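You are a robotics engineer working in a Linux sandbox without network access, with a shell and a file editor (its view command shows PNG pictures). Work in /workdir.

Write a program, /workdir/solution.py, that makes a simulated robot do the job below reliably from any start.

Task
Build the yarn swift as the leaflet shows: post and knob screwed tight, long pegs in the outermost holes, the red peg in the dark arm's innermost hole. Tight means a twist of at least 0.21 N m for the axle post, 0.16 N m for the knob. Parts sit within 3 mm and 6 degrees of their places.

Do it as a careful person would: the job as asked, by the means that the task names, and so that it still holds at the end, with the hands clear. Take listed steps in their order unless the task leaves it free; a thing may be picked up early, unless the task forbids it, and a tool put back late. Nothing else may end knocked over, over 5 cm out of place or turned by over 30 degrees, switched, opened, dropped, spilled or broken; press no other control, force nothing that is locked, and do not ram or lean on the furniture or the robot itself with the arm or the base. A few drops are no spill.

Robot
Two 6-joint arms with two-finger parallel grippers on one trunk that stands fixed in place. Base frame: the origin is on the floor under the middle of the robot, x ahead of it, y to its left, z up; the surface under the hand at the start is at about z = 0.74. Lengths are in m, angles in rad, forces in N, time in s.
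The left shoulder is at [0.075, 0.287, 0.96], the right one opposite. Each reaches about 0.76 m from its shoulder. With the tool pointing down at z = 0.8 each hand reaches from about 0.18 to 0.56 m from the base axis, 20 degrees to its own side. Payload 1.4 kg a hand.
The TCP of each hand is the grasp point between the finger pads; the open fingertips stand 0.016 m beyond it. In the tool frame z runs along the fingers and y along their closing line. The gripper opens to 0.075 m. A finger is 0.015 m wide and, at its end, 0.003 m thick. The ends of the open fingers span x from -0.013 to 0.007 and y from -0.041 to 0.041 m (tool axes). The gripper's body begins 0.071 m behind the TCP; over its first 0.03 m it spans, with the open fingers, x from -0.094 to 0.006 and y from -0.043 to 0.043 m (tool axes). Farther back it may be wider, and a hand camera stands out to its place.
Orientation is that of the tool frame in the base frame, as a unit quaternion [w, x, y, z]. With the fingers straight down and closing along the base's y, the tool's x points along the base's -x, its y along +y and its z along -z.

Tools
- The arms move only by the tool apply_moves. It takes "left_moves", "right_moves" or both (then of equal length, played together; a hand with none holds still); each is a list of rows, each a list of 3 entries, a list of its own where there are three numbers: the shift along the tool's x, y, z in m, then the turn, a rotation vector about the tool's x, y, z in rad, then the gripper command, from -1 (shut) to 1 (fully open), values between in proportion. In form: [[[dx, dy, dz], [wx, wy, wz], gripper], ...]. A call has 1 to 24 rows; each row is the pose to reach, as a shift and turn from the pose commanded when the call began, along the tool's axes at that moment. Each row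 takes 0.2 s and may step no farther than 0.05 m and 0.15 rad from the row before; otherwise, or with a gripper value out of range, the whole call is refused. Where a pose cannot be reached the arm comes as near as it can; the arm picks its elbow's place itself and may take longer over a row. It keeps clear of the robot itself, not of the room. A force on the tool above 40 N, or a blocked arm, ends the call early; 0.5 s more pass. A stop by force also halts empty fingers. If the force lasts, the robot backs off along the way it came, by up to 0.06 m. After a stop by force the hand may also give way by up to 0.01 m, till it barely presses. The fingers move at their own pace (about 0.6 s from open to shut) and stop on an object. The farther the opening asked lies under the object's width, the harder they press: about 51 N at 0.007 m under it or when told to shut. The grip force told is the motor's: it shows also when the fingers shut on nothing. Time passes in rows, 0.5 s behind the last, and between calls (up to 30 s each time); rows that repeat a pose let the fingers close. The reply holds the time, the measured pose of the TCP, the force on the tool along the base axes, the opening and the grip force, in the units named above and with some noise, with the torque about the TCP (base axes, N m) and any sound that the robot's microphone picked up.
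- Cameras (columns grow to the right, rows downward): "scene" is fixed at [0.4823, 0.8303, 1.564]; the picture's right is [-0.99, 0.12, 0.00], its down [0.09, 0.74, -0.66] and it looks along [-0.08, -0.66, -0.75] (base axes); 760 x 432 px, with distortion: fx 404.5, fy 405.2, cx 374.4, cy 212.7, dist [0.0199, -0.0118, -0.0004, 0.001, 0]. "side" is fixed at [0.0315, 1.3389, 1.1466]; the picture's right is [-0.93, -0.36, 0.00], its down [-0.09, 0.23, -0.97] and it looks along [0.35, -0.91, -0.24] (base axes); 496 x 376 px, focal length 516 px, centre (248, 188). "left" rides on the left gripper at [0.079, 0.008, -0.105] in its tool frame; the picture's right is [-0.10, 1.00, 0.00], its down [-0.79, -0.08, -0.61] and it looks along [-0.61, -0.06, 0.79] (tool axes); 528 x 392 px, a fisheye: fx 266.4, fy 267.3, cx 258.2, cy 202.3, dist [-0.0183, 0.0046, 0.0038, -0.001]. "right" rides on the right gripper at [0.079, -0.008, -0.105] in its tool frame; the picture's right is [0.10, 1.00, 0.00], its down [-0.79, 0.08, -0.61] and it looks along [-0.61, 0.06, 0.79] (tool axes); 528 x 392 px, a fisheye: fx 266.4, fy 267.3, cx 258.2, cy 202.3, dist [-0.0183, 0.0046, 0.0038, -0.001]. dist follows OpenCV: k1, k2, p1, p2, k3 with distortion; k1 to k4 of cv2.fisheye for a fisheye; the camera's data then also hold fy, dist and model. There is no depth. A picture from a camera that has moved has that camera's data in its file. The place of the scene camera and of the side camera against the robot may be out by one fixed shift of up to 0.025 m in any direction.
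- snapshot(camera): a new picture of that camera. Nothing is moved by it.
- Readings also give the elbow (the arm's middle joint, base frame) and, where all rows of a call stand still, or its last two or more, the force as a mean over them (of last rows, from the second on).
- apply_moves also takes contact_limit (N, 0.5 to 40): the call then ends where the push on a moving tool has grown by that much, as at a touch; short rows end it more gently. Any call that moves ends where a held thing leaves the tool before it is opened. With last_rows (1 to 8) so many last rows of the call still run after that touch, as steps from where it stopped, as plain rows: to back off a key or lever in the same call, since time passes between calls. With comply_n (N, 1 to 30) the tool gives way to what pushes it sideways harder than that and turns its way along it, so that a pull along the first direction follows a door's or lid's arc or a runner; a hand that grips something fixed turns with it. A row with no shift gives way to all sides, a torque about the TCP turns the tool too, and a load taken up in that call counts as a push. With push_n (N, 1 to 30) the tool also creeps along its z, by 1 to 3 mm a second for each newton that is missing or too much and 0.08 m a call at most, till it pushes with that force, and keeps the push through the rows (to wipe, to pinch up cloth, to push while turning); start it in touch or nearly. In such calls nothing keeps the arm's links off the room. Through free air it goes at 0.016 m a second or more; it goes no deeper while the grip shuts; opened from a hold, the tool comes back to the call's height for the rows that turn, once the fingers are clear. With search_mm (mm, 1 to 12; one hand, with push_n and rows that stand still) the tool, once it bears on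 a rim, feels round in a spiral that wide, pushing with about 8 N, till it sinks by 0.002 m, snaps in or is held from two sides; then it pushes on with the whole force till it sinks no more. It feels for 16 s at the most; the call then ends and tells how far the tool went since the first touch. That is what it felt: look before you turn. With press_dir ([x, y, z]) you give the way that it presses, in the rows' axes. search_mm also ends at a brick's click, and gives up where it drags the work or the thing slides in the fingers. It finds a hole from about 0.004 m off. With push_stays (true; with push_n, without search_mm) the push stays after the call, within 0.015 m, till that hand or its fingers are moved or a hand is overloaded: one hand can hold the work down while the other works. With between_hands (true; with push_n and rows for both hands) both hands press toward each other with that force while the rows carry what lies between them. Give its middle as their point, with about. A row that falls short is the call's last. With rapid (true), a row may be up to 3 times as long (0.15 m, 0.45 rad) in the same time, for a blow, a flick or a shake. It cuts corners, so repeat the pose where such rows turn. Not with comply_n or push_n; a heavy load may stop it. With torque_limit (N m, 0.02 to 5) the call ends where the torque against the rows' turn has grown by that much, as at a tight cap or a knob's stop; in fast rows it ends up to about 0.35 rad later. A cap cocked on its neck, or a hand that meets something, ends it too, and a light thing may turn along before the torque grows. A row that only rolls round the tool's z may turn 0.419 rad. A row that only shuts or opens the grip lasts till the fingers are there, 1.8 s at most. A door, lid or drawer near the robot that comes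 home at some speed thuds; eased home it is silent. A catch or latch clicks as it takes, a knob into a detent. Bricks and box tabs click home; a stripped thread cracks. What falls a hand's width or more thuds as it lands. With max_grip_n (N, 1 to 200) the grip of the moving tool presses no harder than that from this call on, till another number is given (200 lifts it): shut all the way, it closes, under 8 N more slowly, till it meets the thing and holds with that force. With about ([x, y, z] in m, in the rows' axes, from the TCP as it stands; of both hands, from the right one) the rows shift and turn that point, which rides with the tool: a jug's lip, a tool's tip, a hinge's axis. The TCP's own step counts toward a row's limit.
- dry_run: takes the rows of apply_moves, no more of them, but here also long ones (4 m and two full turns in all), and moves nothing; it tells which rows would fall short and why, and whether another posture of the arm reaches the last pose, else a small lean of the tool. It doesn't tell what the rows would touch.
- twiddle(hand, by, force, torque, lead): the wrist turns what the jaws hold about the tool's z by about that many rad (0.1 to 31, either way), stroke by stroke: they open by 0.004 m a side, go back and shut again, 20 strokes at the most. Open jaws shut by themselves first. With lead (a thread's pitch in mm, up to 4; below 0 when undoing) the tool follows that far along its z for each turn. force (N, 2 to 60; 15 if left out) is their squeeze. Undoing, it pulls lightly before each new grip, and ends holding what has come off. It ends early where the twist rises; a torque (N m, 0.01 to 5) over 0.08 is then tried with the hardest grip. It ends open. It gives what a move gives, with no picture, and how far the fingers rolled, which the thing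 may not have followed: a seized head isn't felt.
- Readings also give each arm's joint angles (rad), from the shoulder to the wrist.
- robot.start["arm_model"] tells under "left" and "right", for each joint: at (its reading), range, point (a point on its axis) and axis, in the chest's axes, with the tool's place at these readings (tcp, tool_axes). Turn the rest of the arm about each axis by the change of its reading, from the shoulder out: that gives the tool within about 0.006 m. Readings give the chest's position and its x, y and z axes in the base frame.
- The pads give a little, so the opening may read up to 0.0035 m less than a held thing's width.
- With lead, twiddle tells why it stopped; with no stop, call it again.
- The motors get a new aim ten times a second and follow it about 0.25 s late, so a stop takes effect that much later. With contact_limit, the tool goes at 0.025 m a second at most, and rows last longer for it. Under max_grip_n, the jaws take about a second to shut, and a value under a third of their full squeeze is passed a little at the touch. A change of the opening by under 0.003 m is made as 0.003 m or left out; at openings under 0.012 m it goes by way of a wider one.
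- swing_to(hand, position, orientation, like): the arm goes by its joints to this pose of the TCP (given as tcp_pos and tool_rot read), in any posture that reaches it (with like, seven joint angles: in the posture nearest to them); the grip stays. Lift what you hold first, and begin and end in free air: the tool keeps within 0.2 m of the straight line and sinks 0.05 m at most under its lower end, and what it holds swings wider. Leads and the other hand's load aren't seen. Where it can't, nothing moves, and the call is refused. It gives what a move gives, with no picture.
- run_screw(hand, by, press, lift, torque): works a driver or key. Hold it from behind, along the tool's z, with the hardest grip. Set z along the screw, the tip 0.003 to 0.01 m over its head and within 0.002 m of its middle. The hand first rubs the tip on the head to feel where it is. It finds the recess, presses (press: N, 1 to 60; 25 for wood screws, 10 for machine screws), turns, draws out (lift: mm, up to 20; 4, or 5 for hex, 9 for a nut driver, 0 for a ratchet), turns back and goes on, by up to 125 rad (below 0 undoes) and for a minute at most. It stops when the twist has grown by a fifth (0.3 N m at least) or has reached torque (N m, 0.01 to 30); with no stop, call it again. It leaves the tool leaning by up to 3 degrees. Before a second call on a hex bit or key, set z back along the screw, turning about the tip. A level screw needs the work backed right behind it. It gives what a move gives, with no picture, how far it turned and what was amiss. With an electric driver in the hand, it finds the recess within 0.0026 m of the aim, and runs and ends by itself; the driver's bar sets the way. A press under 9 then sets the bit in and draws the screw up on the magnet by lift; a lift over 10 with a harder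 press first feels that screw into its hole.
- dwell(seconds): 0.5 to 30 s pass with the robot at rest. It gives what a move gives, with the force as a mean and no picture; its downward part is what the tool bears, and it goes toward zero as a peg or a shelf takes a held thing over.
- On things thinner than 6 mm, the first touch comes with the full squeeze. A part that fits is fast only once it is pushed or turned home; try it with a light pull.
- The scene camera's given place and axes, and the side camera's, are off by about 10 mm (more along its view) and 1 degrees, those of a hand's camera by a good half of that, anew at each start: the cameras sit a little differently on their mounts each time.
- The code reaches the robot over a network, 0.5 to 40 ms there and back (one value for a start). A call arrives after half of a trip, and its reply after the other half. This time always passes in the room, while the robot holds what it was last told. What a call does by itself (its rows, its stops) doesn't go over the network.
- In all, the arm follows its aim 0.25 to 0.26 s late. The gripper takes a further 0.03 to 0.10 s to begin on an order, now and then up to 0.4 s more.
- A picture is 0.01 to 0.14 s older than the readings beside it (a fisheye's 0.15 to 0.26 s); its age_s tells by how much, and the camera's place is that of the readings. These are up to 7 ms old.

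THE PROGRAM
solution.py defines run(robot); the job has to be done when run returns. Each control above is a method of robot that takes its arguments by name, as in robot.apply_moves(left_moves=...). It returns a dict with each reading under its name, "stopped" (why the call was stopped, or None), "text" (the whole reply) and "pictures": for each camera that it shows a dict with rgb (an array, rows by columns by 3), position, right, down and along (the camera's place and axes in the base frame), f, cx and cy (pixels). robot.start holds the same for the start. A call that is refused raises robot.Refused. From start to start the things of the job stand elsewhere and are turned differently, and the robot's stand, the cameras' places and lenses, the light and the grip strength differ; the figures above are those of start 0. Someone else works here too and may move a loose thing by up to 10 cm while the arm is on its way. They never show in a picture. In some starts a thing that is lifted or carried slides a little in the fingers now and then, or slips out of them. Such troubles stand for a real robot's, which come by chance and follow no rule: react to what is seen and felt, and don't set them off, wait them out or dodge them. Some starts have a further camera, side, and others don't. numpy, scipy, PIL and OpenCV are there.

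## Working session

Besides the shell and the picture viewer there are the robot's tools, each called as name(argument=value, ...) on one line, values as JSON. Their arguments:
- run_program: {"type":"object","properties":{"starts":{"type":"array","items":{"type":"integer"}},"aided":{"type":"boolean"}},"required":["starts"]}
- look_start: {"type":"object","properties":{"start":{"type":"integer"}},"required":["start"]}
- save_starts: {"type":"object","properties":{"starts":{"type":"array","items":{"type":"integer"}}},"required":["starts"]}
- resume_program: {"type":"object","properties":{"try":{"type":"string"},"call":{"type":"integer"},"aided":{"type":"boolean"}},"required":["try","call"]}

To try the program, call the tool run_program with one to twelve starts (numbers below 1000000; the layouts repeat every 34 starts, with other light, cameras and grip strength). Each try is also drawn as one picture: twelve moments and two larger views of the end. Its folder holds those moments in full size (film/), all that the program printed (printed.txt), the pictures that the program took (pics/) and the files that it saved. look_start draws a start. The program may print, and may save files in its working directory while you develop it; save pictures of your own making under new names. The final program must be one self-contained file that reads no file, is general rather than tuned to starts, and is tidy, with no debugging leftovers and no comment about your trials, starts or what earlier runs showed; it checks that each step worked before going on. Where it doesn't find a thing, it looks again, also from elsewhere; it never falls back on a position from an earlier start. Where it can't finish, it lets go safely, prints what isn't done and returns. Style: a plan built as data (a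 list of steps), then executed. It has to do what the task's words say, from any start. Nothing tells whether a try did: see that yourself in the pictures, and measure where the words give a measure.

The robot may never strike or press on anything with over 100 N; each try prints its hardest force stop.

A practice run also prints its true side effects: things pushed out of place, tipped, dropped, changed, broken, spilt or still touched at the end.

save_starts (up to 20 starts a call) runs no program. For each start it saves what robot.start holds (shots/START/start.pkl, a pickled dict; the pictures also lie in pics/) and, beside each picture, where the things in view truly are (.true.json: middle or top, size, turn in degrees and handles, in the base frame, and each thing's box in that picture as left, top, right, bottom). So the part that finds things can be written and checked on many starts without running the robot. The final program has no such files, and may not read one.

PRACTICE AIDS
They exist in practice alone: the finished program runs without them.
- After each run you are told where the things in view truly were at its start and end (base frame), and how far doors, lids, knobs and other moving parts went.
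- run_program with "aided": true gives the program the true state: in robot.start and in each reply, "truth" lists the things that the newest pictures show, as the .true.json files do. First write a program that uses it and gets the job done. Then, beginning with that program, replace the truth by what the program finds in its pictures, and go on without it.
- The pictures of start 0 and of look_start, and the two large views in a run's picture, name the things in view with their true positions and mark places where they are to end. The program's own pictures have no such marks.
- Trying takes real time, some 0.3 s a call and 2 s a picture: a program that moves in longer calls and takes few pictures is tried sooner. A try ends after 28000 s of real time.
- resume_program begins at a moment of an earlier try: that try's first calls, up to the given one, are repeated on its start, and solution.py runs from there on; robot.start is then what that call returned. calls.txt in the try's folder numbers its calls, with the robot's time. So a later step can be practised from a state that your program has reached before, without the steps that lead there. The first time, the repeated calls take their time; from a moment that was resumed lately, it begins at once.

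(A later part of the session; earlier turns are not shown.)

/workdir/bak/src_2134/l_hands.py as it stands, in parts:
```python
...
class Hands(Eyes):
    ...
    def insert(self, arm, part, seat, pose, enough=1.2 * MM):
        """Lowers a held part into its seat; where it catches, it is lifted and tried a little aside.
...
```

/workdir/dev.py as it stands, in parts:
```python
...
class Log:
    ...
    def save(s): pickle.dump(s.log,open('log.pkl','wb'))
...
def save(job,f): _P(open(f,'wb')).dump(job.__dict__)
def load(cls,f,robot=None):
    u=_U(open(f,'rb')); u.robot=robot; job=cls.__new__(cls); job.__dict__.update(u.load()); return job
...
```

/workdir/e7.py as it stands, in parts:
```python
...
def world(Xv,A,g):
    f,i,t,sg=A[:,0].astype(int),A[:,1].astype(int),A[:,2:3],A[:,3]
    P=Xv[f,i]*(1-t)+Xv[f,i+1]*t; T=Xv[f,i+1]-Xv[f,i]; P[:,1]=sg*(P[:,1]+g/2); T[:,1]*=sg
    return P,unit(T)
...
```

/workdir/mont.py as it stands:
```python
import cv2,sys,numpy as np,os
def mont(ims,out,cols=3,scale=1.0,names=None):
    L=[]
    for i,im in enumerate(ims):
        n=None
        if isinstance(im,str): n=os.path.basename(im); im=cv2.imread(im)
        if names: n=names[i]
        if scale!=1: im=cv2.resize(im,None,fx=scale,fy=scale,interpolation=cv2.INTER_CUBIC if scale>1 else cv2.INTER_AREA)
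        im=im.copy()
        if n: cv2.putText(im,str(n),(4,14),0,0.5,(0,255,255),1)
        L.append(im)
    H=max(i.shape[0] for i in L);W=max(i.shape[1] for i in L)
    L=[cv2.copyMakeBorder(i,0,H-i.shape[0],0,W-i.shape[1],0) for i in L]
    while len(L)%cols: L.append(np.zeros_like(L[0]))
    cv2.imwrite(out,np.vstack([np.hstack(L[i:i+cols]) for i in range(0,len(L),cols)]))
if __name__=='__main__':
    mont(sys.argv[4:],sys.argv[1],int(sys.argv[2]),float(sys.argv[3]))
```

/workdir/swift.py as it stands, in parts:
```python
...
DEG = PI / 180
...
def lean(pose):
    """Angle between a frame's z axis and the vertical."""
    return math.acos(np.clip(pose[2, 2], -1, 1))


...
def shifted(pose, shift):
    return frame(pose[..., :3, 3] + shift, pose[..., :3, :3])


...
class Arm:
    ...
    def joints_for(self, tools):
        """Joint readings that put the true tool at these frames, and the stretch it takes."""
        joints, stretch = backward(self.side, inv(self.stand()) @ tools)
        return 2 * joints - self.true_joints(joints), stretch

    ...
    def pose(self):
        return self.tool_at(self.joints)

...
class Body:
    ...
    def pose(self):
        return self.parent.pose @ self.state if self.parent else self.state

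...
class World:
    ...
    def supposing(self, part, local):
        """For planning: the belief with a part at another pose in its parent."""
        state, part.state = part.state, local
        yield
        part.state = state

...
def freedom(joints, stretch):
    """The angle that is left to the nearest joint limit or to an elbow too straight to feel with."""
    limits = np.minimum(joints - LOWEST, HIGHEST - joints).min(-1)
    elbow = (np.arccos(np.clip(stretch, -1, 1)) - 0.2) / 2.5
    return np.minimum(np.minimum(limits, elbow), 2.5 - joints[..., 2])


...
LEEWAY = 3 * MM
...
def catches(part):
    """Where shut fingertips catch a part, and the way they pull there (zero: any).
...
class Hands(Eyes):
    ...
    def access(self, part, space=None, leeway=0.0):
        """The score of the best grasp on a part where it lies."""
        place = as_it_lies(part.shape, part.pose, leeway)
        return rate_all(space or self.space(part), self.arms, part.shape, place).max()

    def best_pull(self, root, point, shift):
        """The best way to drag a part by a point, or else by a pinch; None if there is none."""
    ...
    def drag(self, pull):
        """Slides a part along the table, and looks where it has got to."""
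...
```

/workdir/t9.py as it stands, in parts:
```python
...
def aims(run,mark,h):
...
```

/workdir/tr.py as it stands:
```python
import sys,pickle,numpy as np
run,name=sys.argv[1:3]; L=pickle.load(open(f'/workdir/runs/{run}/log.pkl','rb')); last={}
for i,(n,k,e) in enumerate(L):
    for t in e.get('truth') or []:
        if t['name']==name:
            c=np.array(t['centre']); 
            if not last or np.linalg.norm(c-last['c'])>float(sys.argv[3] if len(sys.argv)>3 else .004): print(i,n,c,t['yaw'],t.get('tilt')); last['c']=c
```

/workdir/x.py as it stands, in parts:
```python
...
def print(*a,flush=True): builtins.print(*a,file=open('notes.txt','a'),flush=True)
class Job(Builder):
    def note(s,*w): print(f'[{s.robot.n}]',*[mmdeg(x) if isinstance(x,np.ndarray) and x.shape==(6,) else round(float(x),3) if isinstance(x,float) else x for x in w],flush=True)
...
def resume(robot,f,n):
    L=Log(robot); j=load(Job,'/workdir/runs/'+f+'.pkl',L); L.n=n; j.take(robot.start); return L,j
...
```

```bash
cd /workdir; export OMP_NUM_THREADS=1; cat > q.py <<'E'
from dev import *
j=load(Builder,'runs/027_start6/s2.pkl'); p=j.parts['post']
for dx in (0,.01,.02,.03,.04):
  with j.world.supposing(p,shifted(p.pose,dx*X)):
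    (point,way),=catches(p); out=[]
    for sh in ([-.039,-.022,0],[-.045,0,0],[-.078,-.045,0]):
        pull=j.best_pull(p,point,np.array(sh)); out.append(pull and (round(lean(p.pose@pull.touch)/DEG),np.round(pull.arm.joints_for(p.pose@pull.touch)[0],1)))
    print(dx,j.access(p),j.access(p,None,LEEWAY),out)
E
python3 q.py; cat > solution.py <<'E'
import sys; sys.path.insert(0,'/workdir')
from x import *
def run(robot):
    L,j=resume(robot,'027_start6/s2',28); p=j.parts['post']; j.hub=j.site[:3,3]
    with j.world.supposing(p,shifted(p.pose,.02*X)):
        (point,way),=catches(p); pull=j.best_pull(p,point,np.array([-.039,-.022,0]))
    j.note('pull',lean(p.pose@pull.touch),freedom(*pull.arm.joints_for(p.pose@pull.touch)))
    try: j.drag(pull); j.note(p.pose[:3,3],j.access(p))
    finally: L.save()
E
```

```text
0 -2.0247226953277435 -1.9951187595324047 [(138, array([0.2, 1.3, 0.9, 0.1, 1.5, 1.5])), (138, array([0.2, 1.3, 0.9, 0.1, 1.5, 1.5])), None]
0.01 -1.984112831508944 -1.984112831508944 [(130, array([ 0.2,  1.3,  1. , -0.1,  1.5,  1.5])), (130, array([ 0.2,  1.3,  1. , -0.1,  1.5,  1.5])), None]
0.02 -2.0303671707035815 -2.0303671707035815 [(130, array([ 0.1,  1.3,  0.9, -0.1,  1.5,  1.5])), (130, array([ 0.1,  1.3,  0.9, -0.1,  1.5,  1.5])), (130, array([ 0.3,  1.4,  0.7,  0.1,  1.6, -0.8]))]
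0.03 -inf -inf [(130, array([ 0.1,  1.4,  0.8, -0. ,  1.5,  1.5])), (130, array([ 0.1,  1.4,  0.8, -0. ,  1.5,  1.5])), None]
0.04 -inf -inf [(124, array([ 0.1,  1.4,  0.9, -0.2,  1.5,  1.5])), (124, array([ 0.1,  1.4,  0.9, -0.2,  1.5,  1.5])), (130, array([0.1, 1.5, 0.7, 0.1, 1.5, 1.5]))]
```

```bash
cd /workdir; sed -i 's/\.02\*X/.04*X/' solution.py
```

```text
(no output)
```

resume_program(try="027_start6", call=28, aided=true)

```text
start 6: the program crashed; ended at 64 s after 1 calls; force stops 0; side effects: none; picture: runs/030_start6/film.png
truly, at the start (base frame, m): swift base middle [0.489, 0.213, 0.758], turned -177.0 degrees; cross foot middle [0.439, 0.033, 0.752], turned -2.0 degrees; glide washer middle [0.647, -0.007, 0.744], turned 75.0 degrees; glide washer middle [0.398, 0.128, 0.744], turned 49.0 degrees; dark arm middle [0.497, 0.314, 0.75], turned 172.0 degrees; light arm middle [0.542, 0.639, 0.75], turned -176.0 degrees; long peg middle [0.382, -0.166, 0.803], turned -81.0 degrees; long peg middle [0.436, -0.158, 0.803], turned -81.0 degrees; long peg middle [0.491, -0.15, 0.803], turned -81.0 degrees; long peg middle [0.545, -0.142, 0.803], turned -81.0 degrees; short peg middle [0.328, -0.175, 0.779], turned -81.0 degrees; axle post middle [0.768, -0.132, 0.755], turned -165.0 degrees; knob middle [0.665, 0.095, 0.75], turned 31.0 degrees; peg holder middle [0.436, -0.158, 0.751], turned -81.0 degrees
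truly, at the end (base frame, m): swift base middle [0.489, 0.213, 0.758], turned -177.0 degrees; cross foot middle [0.439, 0.033, 0.752], turned -2.0 degrees; glide washer middle [0.647, -0.007, 0.744], turned 75.0 degrees; glide washer middle [0.398, 0.128, 0.744], turned 49.0 degrees; dark arm middle [0.497, 0.314, 0.75], turned 172.0 degrees; light arm middle [0.542, 0.639, 0.75], turned -176.0 degrees; long peg middle [0.382, -0.166, 0.803], turned -81.0 degrees; long peg middle [0.436, -0.158, 0.803], turned -81.0 degrees; long peg middle [0.491, -0.15, 0.803], turned -81.0 degrees; long peg middle [0.545, -0.142, 0.803], turned -81.0 degrees; short peg middle [0.328, -0.175, 0.779], turned -81.0 degrees; axle post middle [0.768, -0.132, 0.755], turned -165.0 degrees; knob middle [0.665, 0.095, 0.75], turned 31.0 degrees; peg holder middle [0.436, -0.158, 0.751], turned -81.0 degrees
Traceback (most recent call last):
  File "/workdir/swift.py", line 1242, in call
    self.take(getattr(self.robot, control)(**arguments))
              ~~~~~~~~~~~~~~~~~~~~~~~~~~~~^^^^^^^^^^^^^
  File "/workdir/dev.py", line 47, in g
    try: r=f(**k)
           ~^^^^^
Refused: row 1 steps farther than a row can; nothing moved

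The above exception was the direct cause of the following exception:

Traceback (most recent call last):
  File "solution.py", line 8, in run
    try: j.drag(pull); j.note(p.pose[:3,3],j.access(p))
         ~~~~~~^^^^^^
  File "/workdir/swift.py", line 1982, in drag
    self.go(arm, shifted(root.pose @ pull.touch, HOVER * Z))
    ~~~~~~~^^^^^^^^^^^^^^^^^^^^^^^^^^^^^^^^^^^^^^^^^^^^^^^^^
  File "/workdir/swift.py", line 1295, in go
    self.go_to(arm, np.clip(arm.joints_for(tool)[0], LOWEST + 0.01, HIGHEST - 0.01))
    ~~~~~~~~~~^^^^^^^^^^^^^^^^^^^^^^^^^^^^^^^^^^^^^^^^^^^^^^^^^^^^^^^^^^^^^^^^^^^^^^
  File "/workdir/swift.py", line 1292, in go_to
    self.follow(arm, path, 0.6 if load else 1.0)
    ~~~~~~~~~~~^^^^^^^^^^^^^^^^^^^^^^^^^^^^^^^^^
  File "/workdir/swift.py", line 1277, in follow
    if not self.send(arm, forward(arm.side, joints)[0]):
           ~~~~~~~~~^^^^^^^^^^^^^^^^^^^^^^^^^^^^^^^^^^^
  File "/workdir/x.py", line 15, in send
    ok=super().send(arm,aims,**o)
  File "/workdir/swift.py", line 1261, in send
    reply = self.call("apply_moves", **{f"{arm.name}_moves": rows}, **options)
  File "/workdir/swift.py", line 1244, in call
    raise Trouble(f"{control} was refused: {refusal}") from refusal
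swift.Trouble: apply_moves was refused: row 1 steps farther than a row can; nothing moved
```

```bash
cd /workdir; cat runs/030_start6/notes.txt; python3 tr.py 030_start6 'axle post' .001
```

```text
[28] pull 2.164 0.325
[28] drag post right [-0.001  0.001  0.094] 2.164 [-0.039 -0.022  0.   ] False
0 start [ 0.768 -0.132  0.755] -165.0 90
```

```bash
cd /workdir; python3 - <<'E'
from dev import *
L=pickle.load(open('runs/030_start6/log.pkl','rb')); print(L[1][0],{k:np.round([r[0]+r[1] for r in v[:3]],3) for k,v in L[1][1].items()})
print(L[0][2]['right_tcp_pos'],L[0][2]['left_tcp_pos'])
j=load(Builder,'runs/027_start6/s2.pkl'); print([j.aims[a][:3,3] for a in j.arms])
O=pickle.load(open('runs/027_start6/log.pkl','rb'))
for i in range(24,31): print(i,O[i][0],O[i][2].get('right_tcp_pos'),O[i][2].get('left_tcp_pos'))
E
sed -n 24,32p runs/027_start6/calls.txt; grep MARK runs/027_start6/notes.txt | head -3
```

```text
apply_moves {'right_moves': array([[-0.113,  0.08 ,  0.011,  0.067, -0.186,  0.914],
       [-0.136,  0.085,  0.021,  0.031, -0.216,  0.939],
       [-0.17 ,  0.092,  0.038, -0.027, -0.261,  0.977]])}
[0.3671, -0.2122, 1.0019] [0.2427, 0.4633, 0.998]
[array([0.241, 0.462, 1.   ]), array([ 0.27 , -0.295,  1.   ])]
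24 apply_moves [0.3973, -0.2521, 1.2472] [0.2427, 0.4634, 0.9979]
25 apply_moves [0.4689, -0.2519, 1.0135] [0.2426, 0.4634, 0.9979]
26 snapshot None None
27 apply_moves [0.3669, -0.212, 1.0021] [0.2426, 0.4634, 0.9979]
28 snapshot None None
29 apply_moves [0.2705, -0.2937, 0.9991] [0.2425, 0.4634, 0.9979]
30 apply_moves [0.7219, -0.146, 0.8264] [0.2424, 0.4632, 0.998]
24 58.1 s apply_moves
25 60.4 s apply_moves
26 60.5 s snapshot
27 64.3 s apply_moves
28 64.3 s snapshot
29 67.4 s apply_moves
30 86.2 s apply_moves
31 87.0 s apply_moves
32 87.0 s snapshot
MARK s1 call 29
MARK s2 call 29
MARK s3 call 40
```

```bash
cd /workdir && cat solution.py && ls runs | tail -20 && wc -l src/*.py && cat x.py
```

```text
import sys; sys.path.insert(0,'/workdir')
from x import *
def run(robot):
    L,j=resume(robot,'027_start6/s2',28); p=j.parts['post']; j.hub=j.site[:3,3]
    with j.world.supposing(p,shifted(p.pose,.04*X)):
        (point,way),=catches(p); pull=j.best_pull(p,point,np.array([-.039,-.022,0]))
    j.note('pull',lean(p.pose@pull.touch),freedom(*pull.arm.joints_for(p.pose@pull.touch)))
    try: j.drag(pull); j.note(p.pose[:3,3],j.access(p))
    finally: L.save()
024_start3
024_start5
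024_start6
024_start8
024_start9
025_start1
026_start1
027_start14
027_start16
027_start2
027_start21
027_start24
027_start27
027_start28
027_start5
027_start6
027_start9
028_start6
029_start6
030_start6
   146 src/a_geom.py
   107 src/b_arm.py
   168 src/c_shapes.py
   162 src/d_view.py
   288 src/e_world.py
   189 src/f_find.py
   147 src/g_space.py
   142 src/h_rig.py
   201 src/i_eyes.py
   228 src/j_grasps.py
    72 src/k_site.py
   171 src/l_hands.py
   285 src/m_fitting.py
   246 src/n_builder.py
    46 src/z_plan.py
  2598 total
from dev import *
import traceback,builtins
def print(*a,flush=True): builtins.print(*a,file=open('notes.txt','a'),flush=True)
class Job(Builder):
    def note(s,*w): print(f'[{s.robot.n}]',*[mmdeg(x) if isinstance(x,np.ndarray) and x.shape==(6,) else round(float(x),3) if isinstance(x,float) else x for x in w],flush=True)
    def look(s,arm):
        v=super().look(arm); cv2.imwrite(f'k{s.robot.n:04d}.jpg',draw(s.world,v,2))
        held=s.world.held_by(arm); tr=s.robot.log[-1][2].get('truth')
        if held: s.note('  held',held.name,offset(getattr(s,'was',{}).get(held.name,held.local),held.local),s.world.support(v,[held]).get(held)and np.round(s.world.support(v,[held])[held],2)); s.was={held.name:held.local}
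        else: s.was={}
        return v
    def follow_up(s,v,root):
        s.note('ASTRAY',root.name,np.round(list(s.world.support(v,[root]).values()),2),np.round(coverage(v,root,BLUE),2),root.pose[:3,3]); super().follow_up(v,root); s.note('   ->',None if root.state is None else root.pose[:3,3])
    def send(s,arm,aims,**o):
        ok=super().send(arm,aims,**o)
        if not ok and not o: s.note('STOP',s.reply['stopped'],[l for l in s.reply['text'].split('\n') if not l.startswith(('left_','right_','chest','time'))])
        return ok
    def mark(s,name): save(s,name+'.pkl'); print('MARK',name,'call',s.robot.n,flush=True)
def resume(robot,f,n):
    L=Log(robot); j=load(Job,'/workdir/runs/'+f+'.pkl',L); L.n=n; j.take(robot.start); return L,j
def go(robot,src=None,n=0,first=0,last=99):
    t0=time.time(); L,j=resume(robot,src,n) if src else (L:=Log(robot),Job(L)); tr=[]
    try:
        for i,step in list(enumerate(PLAN))[first:last]:
            for k in range(ATTEMPTS):
                try: getattr(j,step.action)(*step.arguments); break
                except Trouble as e: print(f'[{L.n}] TROUBLE',step.text,':',e,flush=True); tr.append(f'{L.n} {e}'); j.recover()
            else: print('GAVE UP',step.text); tr.append('GAVE UP'); carry_out(j,PLAN[-1]); break
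            j.mark(f's{i+1}')
    finally: L.save(); builtins.print(f'END calls {L.n} real {time.time()-t0:.0f}s cpu {time.process_time():.0f}s',[t[:44] for t in tr[:5]],len(tr),tr[-1:]==['GAVE UP'])
```

```bash
cd /workdir && sed -i "s/s2',28/s2',29/" solution.py && grep MARK runs/027_start6/notes.txt | head -3
```

```text
MARK s1 call 29
MARK s2 call 29
MARK s3 call 40
```

resume_program(try="027_start6", call=29, aided=true)

```text
start 6: the program ran to its end; ended at 99 s after 12 calls; force stops 0; side effects: none; picture: runs/031_start6/film.png
truly, at the start (base frame, m): swift base middle [0.489, 0.213, 0.758], turned -177.0 degrees; cross foot middle [0.439, 0.033, 0.752], turned -2.0 degrees; glide washer middle [0.647, -0.007, 0.744], turned 75.0 degrees; glide washer middle [0.398, 0.128, 0.744], turned 49.0 degrees; dark arm middle [0.497, 0.314, 0.75], turned 172.0 degrees; light arm middle [0.542, 0.639, 0.75], turned -176.0 degrees; long peg middle [0.382, -0.166, 0.803], turned -81.0 degrees; long peg middle [0.436, -0.158, 0.803], turned -81.0 degrees; long peg middle [0.491, -0.15, 0.803], turned -81.0 degrees; long peg middle [0.545, -0.142, 0.803], turned -81.0 degrees; short peg middle [0.328, -0.175, 0.779], turned -81.0 degrees; axle post middle [0.768, -0.132, 0.755], turned -165.0 degrees; knob middle [0.665, 0.095, 0.75], turned 31.0 degrees; peg holder middle [0.436, -0.158, 0.751], turned -81.0 degrees
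truly, at the end (base frame, m): swift base middle [0.489, 0.213, 0.758], turned -177.0 degrees; cross foot middle [0.439, 0.033, 0.752], turned -2.0 degrees; glide washer middle [0.647, -0.007, 0.744], turned 75.0 degrees; glide washer middle [0.398, 0.128, 0.744], turned 49.0 degrees; dark arm middle [0.497, 0.314, 0.75], turned 172.0 degrees; light arm middle [0.542, 0.639, 0.75], turned -176.0 degrees; long peg middle [0.382, -0.166, 0.803], turned -81.0 degrees; long peg middle [0.436, -0.158, 0.803], turned -81.0 degrees; long peg middle [0.491, -0.15, 0.803], turned -81.0 degrees; long peg middle [0.545, -0.142, 0.803], turned -81.0 degrees; axle post middle [0.768, -0.127, 0.755], turned 108.0 degrees; knob middle [0.665, 0.095, 0.75], turned 31.0 degrees; peg holder middle [0.436, -0.158, 0.751], turned -81.0 degrees
```

```bash
cd /workdir && cat runs/031_start6/notes.txt; python3 tr.py 031_start6 'axle post' .001; cat runs/031_start6/calls.txt | tail -14; cat src/j_grasps.py src/k_site.py src/l_hands.py
```

```text
[29] pull 2.164 0.325
[29] drag post right [-0.001  0.001  0.094] 2.164 [-0.039 -0.022  0.   ] False
[36] down [ 1.9  2.5  2.   0.5 -0.3  0. ] [-0.5  0.3  8.6] 0.0
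[37] dragged [-39.  -11.9  -8.   -0.4   0.1   0.9] [2.7 3.  5.7]
[41] now [0.    0.005 0.   ]
[41] [ 0.806 -0.124  0.755] -2.007
0 start [ 0.768 -0.132  0.755] -165.0 90
5 apply_moves [ 0.766 -0.126  0.754] 132.0 103
6 apply_moves [ 0.765 -0.126  0.754] 132.0 103
8 apply_moves [ 0.768 -0.127  0.755] 108.0 90
28 64.3 s snapshot
29 67.4 s apply_moves
30 71.5 s apply_moves
31 71.6 s snapshot
32 73.8 s apply_moves
33 74.9 s apply_moves
34 80.2 s apply_moves
35 84.6 s apply_moves
36 85.7 s apply_moves
37 88.7 s apply_moves
38 89.8 s apply_moves
39 94.8 s apply_moves
40 98.7 s apply_moves
41 98.8 s snapshot


# ---------------------------------------------------------------- choosing hands, grasps and regrasps

HOVER = 0.04
# Poses of a part that are all as good, how far above them it has to come in, the largest angle
# between the fingers and the part's axis that will do, and by how much the margins are eased.
Place = namedtuple("Place", "poses rise steepest leeway", defaults=(HOVER, PI, 0.0))
LEEWAY = 3 * MM
Hop = namedtuple("Hop", "arm grasp source target")
# A part is dragged by a pinch or by the shut fingertips; touch is the tool's frame in the part's.
Pull = namedtuple("Pull", "arm part touch shift pinched")
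HOP_COST = 2.0
FINGERTIP = MM * np.array([1, 0, 13.5])
PAD = MM * np.array([(x, 0, z) for z in range(-24, 17) for x in range(int(0.9 * z) - 18, 8)])


def pinch(tilt, x, low, high):
    """A grasp at x whose fingertips come down to low, with the pads centred on what lies below high."""
    axes = tool_axes(0, tilt)
    pad = PAD @ axes.T
    height = low - pad[:, 2].min()
    return frame((x - pad[pad[:, 2] + height < high, 0].mean(), 0, height), axes)


def grasps_for(shape):
    """Tool frames in the part's frame, and how much each is liked."""
    tilts = DEG * np.array([-30, -15, 0, 15, 30, 40, 46])
    if not shape.round:
        places = [x for x in (0, 0.035, -0.035, 0.06, -0.06, 0.085, -0.085, 0.11, -0.11)
                  if abs(x) < shape.length / 3]
        found = [(pinch(tilt, x, 3 * MM, shape.height), -10 * abs(x) - tilt ** 2) for x in places for tilt in tilts]
    elif shape.height < shape.width:
        found = [(pinch(tilt, 0, 1.5 * MM, shape.height), -tilt ** 2) for tilt in tilts]
    else:
        height = shape.body[1] - min(0.018, 0.4 * (shape.body[1] - shape.body[0]))
        found = [(frame(height * Z, tool_axes(0, tilt)) @ frame(-depth * Z), -0.5 * tilt ** 2 - 100 * depth)
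                 for tilt in DEG * np.arange(-120, 121, 15)
                 for depth in ((6 * MM,) if shape.width > 0.02 else (3 * MM, 11 * MM))]
    if shape is POST:
        found += [(frame(height * Z, tool_axes(0, tilt)) @ frame(MM * np.array([-3, 0, -12])), -3 - 0.2 * tilt ** 2)
                  for height, tilts in ((0.066, (-45, -75, -90, -105, -120)), (0.088, (-39, -40, -42, -45, -60, -90)))
                  for tilt in DEG * np.array(tilts)]
    frames, merits = map(np.array, zip(*found))
    return frames, merits - merits.max()


GRASPS = {shape: grasps_for(shape) for shape in SHAPES.values()}


def opening_for(shape):
    return shape.width + 0.02


def rise_over(shape, pose):
    return 0.06 if shape.height > shape.width and lean(pose) < PI / 4 else HOVER


def stance_of(part):
    return part.shape.stances[-1 if lean(part.pose) > PI / 4 else 0]


def as_it_lies(shape, pose, leeway=0.0):
    return Place(equivalents(shape, pose), rise_over(shape, pose), leeway=leeway)


def equivalents(shape, pose):
    """The poses in which a part looks the same from outside."""
    if not shape.round:
        return np.array([pose, pose @ HALF_TURN])
    if lean(pose) < PI / 4:
        return pose @ frame(axes=spins(2, np.arange(24) * PI / 12))
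    level = math.atan2(pose[2, 1], pose[2, 0])
    return pose @ frame(axes=spins(2, np.array([level, level + PI])))


def ease(arm, tools, rise, leeway=0.0):
    """How easily an arm reaches tool frames from above; minus infinity where it doesn't."""
    spare = np.minimum(*(freedom(*arm.joints_for(shifted(tools, height * Z))) for height in (0, rise)))
    return np.where(spare > 0.04 * (1 - leeway / LEEWAY), 3 * np.minimum(spare, 0.3) - 0.9, -np.inf)


def rate(space, arm, shape, place, grasps):
    """Scores, by pose and grasp, for holding a part at a place."""
    tools, leeway = place.poses[:, None] @ grasps, place.leeway
    scores = np.where(-grasps[:, 2, 2] >= math.cos(place.steepest), ease(arm, tools, place.rise, leeway), -np.inf)
    lifted = balls_at(shape, shifted(place.poses[0], place.rise * Z))
    if (distance_to(lifted[:, :3], SHELF) - lifted[:, 3]).min() < 0.008 - leeway:
        scores[:] = -np.inf
    for height in (0, place.rise / 2, place.rise):
        fit = np.isfinite(scores)
        if fit.any():
            joints = arm.joints_for(shifted(tools[fit], height * Z))[0]
            clearance = space.clearance(arm, joints, opening_for(shape), grazing=0.015)
            scores[fit] += np.where(clearance > 2 * MM - leeway, 30 * np.minimum(clearance - 0.012, 0), -np.inf)
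    return scores


def balls_at(shape, poses):
    centres = apply(poses, shape.balls[:, :3])
    return np.concatenate([centres, 0 * centres[..., :1] + shape.balls[:, 3:]], -1)


def from_shoulder(points, side):
    return norm(points[..., :2] - [0.06, 0.3 * side])


def awkwardness(part):
    """How far a part lies from where the hands work well."""
    centres = apply(part.pose, part.shape.balls[:, :3])
    far = min(from_shoulder(centres.mean(0), side) for side in SIDES.values())
    return max(0, far - 0.45) + 2 * max(0, 0.22 - centres[:, 0].min())


def catches(part):
    """Where shut fingertips catch a part, and the way they pull there (zero: any).

    That is behind a bar, in a disc's hole, or on the tip of a lying part, which they press down.
    """
    shape = part.shape
    if shape.round and shape.height < shape.width:
        return [(apply(part.pose, shape.height * Z), 0 * Z)]
    if shape.round:
        tip = apply(part.pose, (shape.height - 0.012) * Z)
        return [(np.r_[tip[:2], TABLE + 0.005], part.pose[:3, 2])] * (lean(part.pose) > PI / 4)
    return [(apply(part.pose, (share * shape.length, side * (shape.width / 2 + 0.02), 0.005)), -side * part.pose[:3, 1])
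            for share in (0, 0.2, -0.2, 0.4, -0.4) for side in (1, -1)]


def pinches(part):
    """Tool frames that grip a part well enough to slide it, and how much each is liked."""
    grasps, merits = GRASPS[part.shape]
    poses = equivalents(part.shape, part.pose)
    return (poses[:, None] @ grasps).reshape(-1, 4, 4), np.tile(merits / 4, len(poses))


def touches(arm, point):
    """Tool frames that set the shut fingertips on a point, and how much each is liked."""
    out = point - [0.06, 0.3 * arm.side, 0]
    tilts, rolls = np.reshape(np.meshgrid(DEG * np.array([-30, -15, 0, 20, 30, 36, 42, 50, 56, 62, 68]), outward(PI / 4, 2)), (2, -1))
    axes = tool_axes(math.atan2(out[1], out[0]), tilts, rolls)
    return frame(point + 3 * MM * Z - axes @ FINGERTIP, axes), -tilts ** 2 - 0.1 * np.abs(rolls)


def dragged(part, point, shift, stages=4):
    """The poses through which a part goes when it is dragged by a point, or else pinched."""
    if point is None:
        return shifted(part.pose, np.outer(np.arange(stages) + 1, shift / stages))
    poses, step, balls = [part.pose], shift / stages, part.shape.balls
    middle = np.average(balls[:, :3], 0, balls[:, 3] ** 3)
    extent = np.average(norm(balls[:, :3] - middle) + balls[:, 3], 0, balls[:, 3] ** 3)
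    for stage in range(stages):
        lever = (point + stage * step - apply(poses[-1], middle)) * [1, 1, 0]
        turn = np.cross(lever, step) / (extent ** 2 + lever @ lever)
        poses.append(shifted(turned(poses[-1], point + stage * step, turn), step))
    return np.array(poses[1:])


def gap_between(poses, shape, other):
    """Distance from a shape at some poses to a part."""
    centres = apply(inv(other.pose) @ poses, shape.balls[:, :3])
    return (distance_to(centres, other.shape.bounds) - shape.balls[:, 3]).min(-1)


def free_poses(space, shape):
    """Poses in which a part can be set down on the table, clear of everything."""
    spots = GRID[56:124:7, 80:314:8].reshape(-1, 3)
    found = []
    for stance in shape.stances:
        yaws = np.arange(0, 2 * PI if shape.round else PI, PI / 8 if stance.length else 7)
        poses = (frame(spots[:, None], spins(2, yaws)) @ stance.pose).reshape(-1, 4, 4)
        balls = balls_at(shape, poses)
        on_table = space.room.read(space.room.inland, balls).min(1) > 0.02
        found.append(poses[on_table][space.around(balls[on_table]).min(1) > 0.02])
    return np.concatenate(found)


def rate_all(space, arms, shape, place):
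    """Scores for all grasps of the first arm and then of the second."""
    grasps, merits = GRASPS[shape]
    return np.concatenate([rate(space, arm, shape, place, grasps).max(0) + merits / 2 for arm in arms])


def plan_hop(space, later, arms, part, source, goal, spots, direct):
    """The first pick and place of the best chain of at most three that brings a part to its goal.

    The source lies in space, all other places in the later one. spots() lists places for a
    regrasp; they are rated by reach alone until a chain leads through them.
    """
    shape, places = part.shape, [source, goal]
    grasps, merits = GRASPS[shape]

    def rated(place):
        return rate_all(space if place is source else later, arms, shape, place)

    scores = np.array([rated(place) for place in places])
    if not np.isfinite(scores).any(1).all():
        return None
    chain = [0, 1]
    if not direct or (scores[0] + scores[1]).max() < -HOP_COST:
        places += spots()
        rough = [np.concatenate([ease(arm, place.poses[::1 + len(place.poses) // 8, None] @ grasps, place.rise).max(0)
                                 + merits / 2 for arm in arms]) for place in places[2:]]
        scores, checked = np.vstack([scores] + rough), {0, 1}
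        while (chain := best_chain(scores, direct)) and not checked.issuperset(chain):
            for index in set(chain) - checked:
                scores[index] = rated(places[index])
                checked.add(index)
    if not chain:
        return None
    which, grasp = divmod((scores[0] + scores[chain[1]]).argmax(), len(grasps))
    arm = arms[which]
    start = source.poses[rate(space, arm, shape, source, grasps[[grasp]]).argmax()]
    return Hop(arm, inv(part.pose) @ start @ grasps[grasp], source, places[chain[1]])


def best_chain(scores, direct):
    """Indices of places from the start (0) to the goal (1); scores are by place and grasp."""
    first, last = (scores + scores[0]).max(1), (scores + scores[1]).max(1)
    first[:2] = last[:2] = -np.inf
    via = (first + last).argmax()
    chains = [((scores[0] + scores[1]).max(), [0, 1]), (first[via] + last[via] - HOP_COST, [0, via, 1])]
    arrive, leave = scores + first[:, None], scores + last[:, None]
    grasp = (arrive.max(0) + leave.max(0)).argmax()
    chains.append((arrive[:, grasp].max() + leave[:, grasp].max() - 2 * HOP_COST,
                   [0, arrive[:, grasp].argmax(), leave[:, grasp].argmax(), 1]))
    score, chain = max(chains[not direct:], key=by_score)
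    return chain if np.isfinite(score) else None


# ---------------------------------------------------------------- the swift, and where to build it

QUARTER_TURN = spins(2, PI / 2)
# The arms are put on askew, so that their edges can be told from those of the base and foot.
ASKEW = 20 * DEG
# A part's pose in the part that bears it, and how far above that the two first meet.
Seat = namedtuple("Seat", "parent local depth")
SEATS = {
    "foot": Seat("base", frame(axes=QUARTER_TURN), 0.024),
    "post": Seat("base", frame(0.024 * Z), 0.012),
    "washer 1": Seat("post", frame(0.045 * Z), 0.0495),
    "dark arm": Seat("post", frame(0.053 * Z, spins(2, ASKEW)), 0.0415),
    "light arm": Seat("dark arm", frame(axes=QUARTER_TURN), 0.0315),
    "washer 2": Seat("post", frame(0.073 * Z), 0.0215),
    "knob": Seat("post", frame(0.082 * Z), 0.0125),
}
OUTER_SEATS = [Seat(arm, frame((x, 0, 0.003)), 0.017)
               for arm in ("dark arm", "light arm") for x in (OUTER_HOLE, -OUTER_HOLE)]
INNER_SEATS = [Seat("dark arm", frame((x, 0, 0.003)), 0.017) for x in (INNER_HOLE, -INNER_HOLE)]
PEG_SEATS = OUTER_SEATS + INNER_SEATS + [Seat("holder", slot, 0.017) for slot in IN_HOLDER.values()]
ROTOR_RADIUS = 0.211


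def in_swift(name):
    """A part's pose in the base's frame when the swift is built."""
    return frame() if name == "base" else in_swift(SEATS[name].parent) @ SEATS[name].local


def bars_before(name):
    """The long parts that are in place by the time a part is put in."""
    order = ["base", *SEATS, name]
    return [other for other in order[:order.index(name)] if not SHAPES[other].round]


def hinders(name, poses, sites):
    """How far a loose part lies from where the parts that go in before it will be."""
    shape, gap = SHAPES[name], np.inf
    for other in bars_before(name):
        local = apply(inv(sites @ in_swift(other)) @ poses, shape.balls[:, :3])
        column = SHAPES[other].bounds + [0, 0, 0, 0, 0, 1, 0]
        room_for_hand = 0.025 if shape.round and other.endswith("arm") else 0
        gap = np.minimum(gap, (distance_to(local, column) - shape.balls[:, 3]).min(-1) - room_for_hand)
    return gap


def choose_site(world, room):
    """A pose for the base where the rotor can turn, both hands can work and little is in the way."""
    base, holder = world.parts["base"], world.parts["holder"]
    sites = frame(GRID[77:98:2, 164:250:3].reshape(-1, 1, 3), spins(2, np.arange(12) * PI / 12))
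    sites = np.concatenate([base.pose[None], sites.reshape(-1, 4, 4)])
    hubs, pegs = sites[:, :3, 3], apply(holder.pose, [slot[:3, 3] for slot in IN_HOLDER.values()])
    space = Space(room, [part for part in world.known() if part.root is holder])
    feet, rotor = (np.concatenate([balls_at(SHAPES[name], sites @ in_swift(name)) for name in names], 1)
                   for names in (("base", "foot"), ("dark arm", "light arm")))
    free_radius = np.min([hubs[:, 0] - SHELF[0] - SHELF[3], room.around(hubs + 0.077 * Z),
                          norm(hubs[:, None, :2] - pegs[:, :2]).min(1) - 0.008], 0)

    def excess(values, limit, scale):
        return (np.maximum(0, values - limit) / scale) ** 2

    cost = 0.8 * (np.arange(len(sites)) > 0)
    cost += excess(ROTOR_RADIUS + 0.024, free_radius, 0.005)
    cost += excess(0.045, np.minimum(space.around(rotor).min(1), space.around(feet).min(1)), 0.014)
    cost += excess(0.02, room.read(room.inland, feet).min(1), 0.006)
    cost += excess(from_shoulder(hubs, 1), 0.37, 0.02) + excess(from_shoulder(hubs, -1), 0.58, 0.04)
    for part in world.known():
        if part.name in SEATS:
            gap = hinders(part.name, part.pose, sites)
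            cost += np.clip((0.025 - gap) / 0.01, 0, 1) * (0.8 if part.shape.round else 1.5)
    return sites[cost.argmin()]


# ---------------------------------------------------------------- picking and placing

# What the pads leave open of a gripped part's pose, in the tool's axes.
BETWEEN_PADS = spread((np.inf, 0.3, np.inf), (0.3, np.inf, 0.3))


def firmly_held(part):
    """Whether a held part shows where it is thought to be and hasn't slid far. A peg has length to spare."""
    slid = norm((inv(part.local) - part.grasp)[:3, 3])
    return not part.in_doubt and (slid < 0.008 or part.name in IN_HOLDER)


class Hands(Eyes):
    """Takes parts up and sets them down."""

    def reach_for(self, arm, part, grasp, rise):
        """Brings the open fingers down around a part, looking on the way."""
        spots, descent = part.shape.balls[:, :3], Descent(self, arm)
        planned = apply(part.pose, spots)

        def tool(height):
            if part.root.state is None or norm(apply(part.pose, spots) - planned).max() > 0.012:
                raise Trouble(f"the {part.name} has moved")
            return shifted(part.pose @ grasp, height * Z)

        self.rest(self.world.other(arm))
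        part.grasp, self.openings[arm] = grasp, opening_for(part.shape)
        self.go(arm, tool(rise))
        self.look(arm)
        descent.through_air(tool(0.02))
        self.look(arm)
        descent.through_air(tool(0.005))
        descent.to(tool(0), pace=0.001)

    def close_on(self, arm, part):
        self.shut_hand(arm)
        if not self.grips(arm, part):
            raise Trouble(f"the fingers missed the {part.name}")

    def grip(self, part, hop):
        world, arm = self.world, hop.arm
        self.reach_for(arm, part, hop.grasp, hop.source.rise)
        self.close_on(arm, part)
        world.attach(part, arm)
        world.loosen(part, spread((1, 3, 1), (2, 1, 2)))
        world.pin(part, inv(hop.grasp), BETWEEN_PADS)

    def pick(self, part, hop):
        self.grip(part, hop)
        self.slide(hop.arm, shifted(self.aimed(hop.arm), hop.source.rise * Z), pace=0.006)
        self.look(hop.arm)

    def let_go(self, arm, part, parent, rise):
        """Opens the fingers and lifts them off."""
        self.world.attach(part, parent)
        self.open_hand(arm)
        self.lift(arm, rise)

    def ratings(self, arm, part, place):
        """Scores for the poses of a place, with the part held as it is."""
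        return rate(self.space(), arm, part.shape, place._replace(leeway=LEEWAY), inv(part.local)[None])[:, 0]

    def best_pose(self, arm, part, place):
        scores = self.ratings(arm, part, place)
        if not np.isfinite(scores).any():
            raise Trouble(f"the {part.name} can't be brought there as it is held")
        return place.poses[scores.argmax()]

    def put_down(self, arm, part, place):
        pose, descent = self.best_pose(arm, part, place), Descent(self, arm)
        self.rest(self.world.other(arm))
        self.go(arm, shifted(pose, place.rise * Z) @ inv(part.local))
        self.look(arm)
        descent.through_air(shifted(pose, 0.012 * Z) @ inv(part.local))
        descent.to(shifted(pose, -0.004 * Z) @ inv(part.local))
        self.let_go(arm, part, None, rise_over(part.shape, pose))
        self.world.loosen(part, spread(2, 3))
        lay(self.world, part, stance_of(part))
        self.look(arm)

    def access(self, part, space=None, leeway=0.0):
        """The score of the best grasp on a part where it lies."""
        place = as_it_lies(part.shape, part.pose, leeway)
        return rate_all(space or self.space(part), self.arms, part.shape, place).max()

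    def best_pull(self, root, point, shift):
        """The best way to drag a part by a point, or else by a pinch; None if there is none."""
        crowded, free = self.space(root), self.space(*self.family(root))
        gap, options = opening_for(root.shape) if point is None else 0, []
        for arm in self.arms:
            tools, scores = pinches(root) if point is None else touches(arm, point)
            for space, share in ((crowded, 0), (free, 0.5), (free, 1)):
                moved = shifted(tools, share * shift)
                scores = scores + ease(arm, moved, HOVER) / 2
                if (fit := np.isfinite(scores)).any():
                    clearance = space.clearance(arm, arm.joints_for(moved[fit])[0], gap, grazing=0.015)
                    scores[fit] += np.where(clearance > MM, 80 * np.minimum(clearance, 0.01), -np.inf)
            options.append((scores.max(), Pull(arm, root, inv(root.pose) @ tools[scores.argmax()], shift, point is None)))
        score, pull = max(options, key=by_score)
        return pull if np.isfinite(score) else None

    def plan_pull(self, root, part, length):
        """A way to drag a part, or another one, so that the part is easier to get at."""
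        free = self.space(*self.family(root))

        def worth(pose):
            with self.world.supposing(root, pose):
                return max(self.access(part), -4) - 20 * awkwardness(part)

        def room_left(poses):
            balls = balls_at(root.shape, poses)
            return min(free.around(balls).min(), self.room.read(self.room.inland, balls.mean(-2)).min() - 0.025)

        enough, now, options = min(0.008, room_left(root.pose) - MM), worth(root.pose), []
        shifts = np.concatenate([size * spins(2, np.arange(12) * PI / 6)[..., 0] for size in (length / 2, length)])
        for point, way in [(None, 0 * Z)] + catches(root):
            for shift in shifts[unit(shifts) @ way >= 0.8 * norm(way)]:
                poses = dragged(root, point, shift)
                if room_left(poses) > enough and (value := worth(poses[-1])) > now + 0.2:
                    options.append((value + 2 * (point is None) - 5 * norm(shift), point, shift))
        options.sort(key=lambda option: -option[0])
        return next(filter(None, (self.best_pull(root, point, shift) for _, point, shift in options)), None)

    def drag(self, pull):
        """Slides a part along the table, and looks where it has got to."""
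        arm, root, descent = pull.arm, pull.part, Descent(self, pull.arm)
        self.note("drag", root.name, arm.name, pull.touch[:3, 3], lean(root.pose @ pull.touch), pull.shift, pull.pinched)
        self.rest(self.world.other(arm))
        self.openings[arm] = opening_for(root.shape) if pull.pinched else 0.004
        self.go(arm, shifted(root.pose @ pull.touch, HOVER * Z))
        self.look(arm)
        if root.state is None:
            raise Trouble(f"the {root.name} has moved")
        tool = root.pose @ pull.touch
        descent.through_air(shifted(tool, 0.02 * Z))
        tool, force = nudge(tool, -descent.lag), 0 if pull.pinched else 7 if root.shape.round else 1
        if not pull.pinched:
            self.shut_hand(arm)
        self.slide(arm, tool, arm.bearing_down(tool, force), pace=0.003)
        self.shut_hand(arm)
        self.note("down", offset(root.pose @ pull.touch, arm.pose), self.reading(arm, "contact_force"), arm.gap)
        self.trace(arm, arm.bearing_down(shifted(tool, strung(0 * Z, pull.shift, 0.004)[1:]), force))
        self.note("dragged", offset(root.pose @ pull.touch, arm.pose), self.reading(arm, "contact_force"))
        self.open_hand(arm)
        self.lift(arm, HOVER, pace=0.006)
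        if pull.pinched:
            root.state = shifted(root.pose, pull.shift)
            self.world.loosen(root, NUDGED)
            self.look(arm)
        else:
            self.world.forget(root)
        self.locate(root)
        self.note("now", root.pose[:3, 3] - root.last_seen[:3, 3])

    def recover(self):
        """After a trouble: opens the hands that carry nothing and raises both."""
        for arm in self.arms:
            part = self.world.held_by(arm)
            if part and not self.grips(arm, part):
                self.world.forget(part)
            with suppress(Trouble):
                self.resync(arm)
                if not self.world.held_by(arm):
                    self.open_hand(arm)
                if arm.pose[2, 3] < 0.97:
                    heights = np.arange(14) * 0.005
                    spare = freedom(*arm.joints_for(shifted(arm.pose, np.outer(heights, Z))))
                    self.lift(arm, heights[spare >= min(0, spare[0])].max(), pace=0.006)
                    self.find_missing([self.look(arm)])
```

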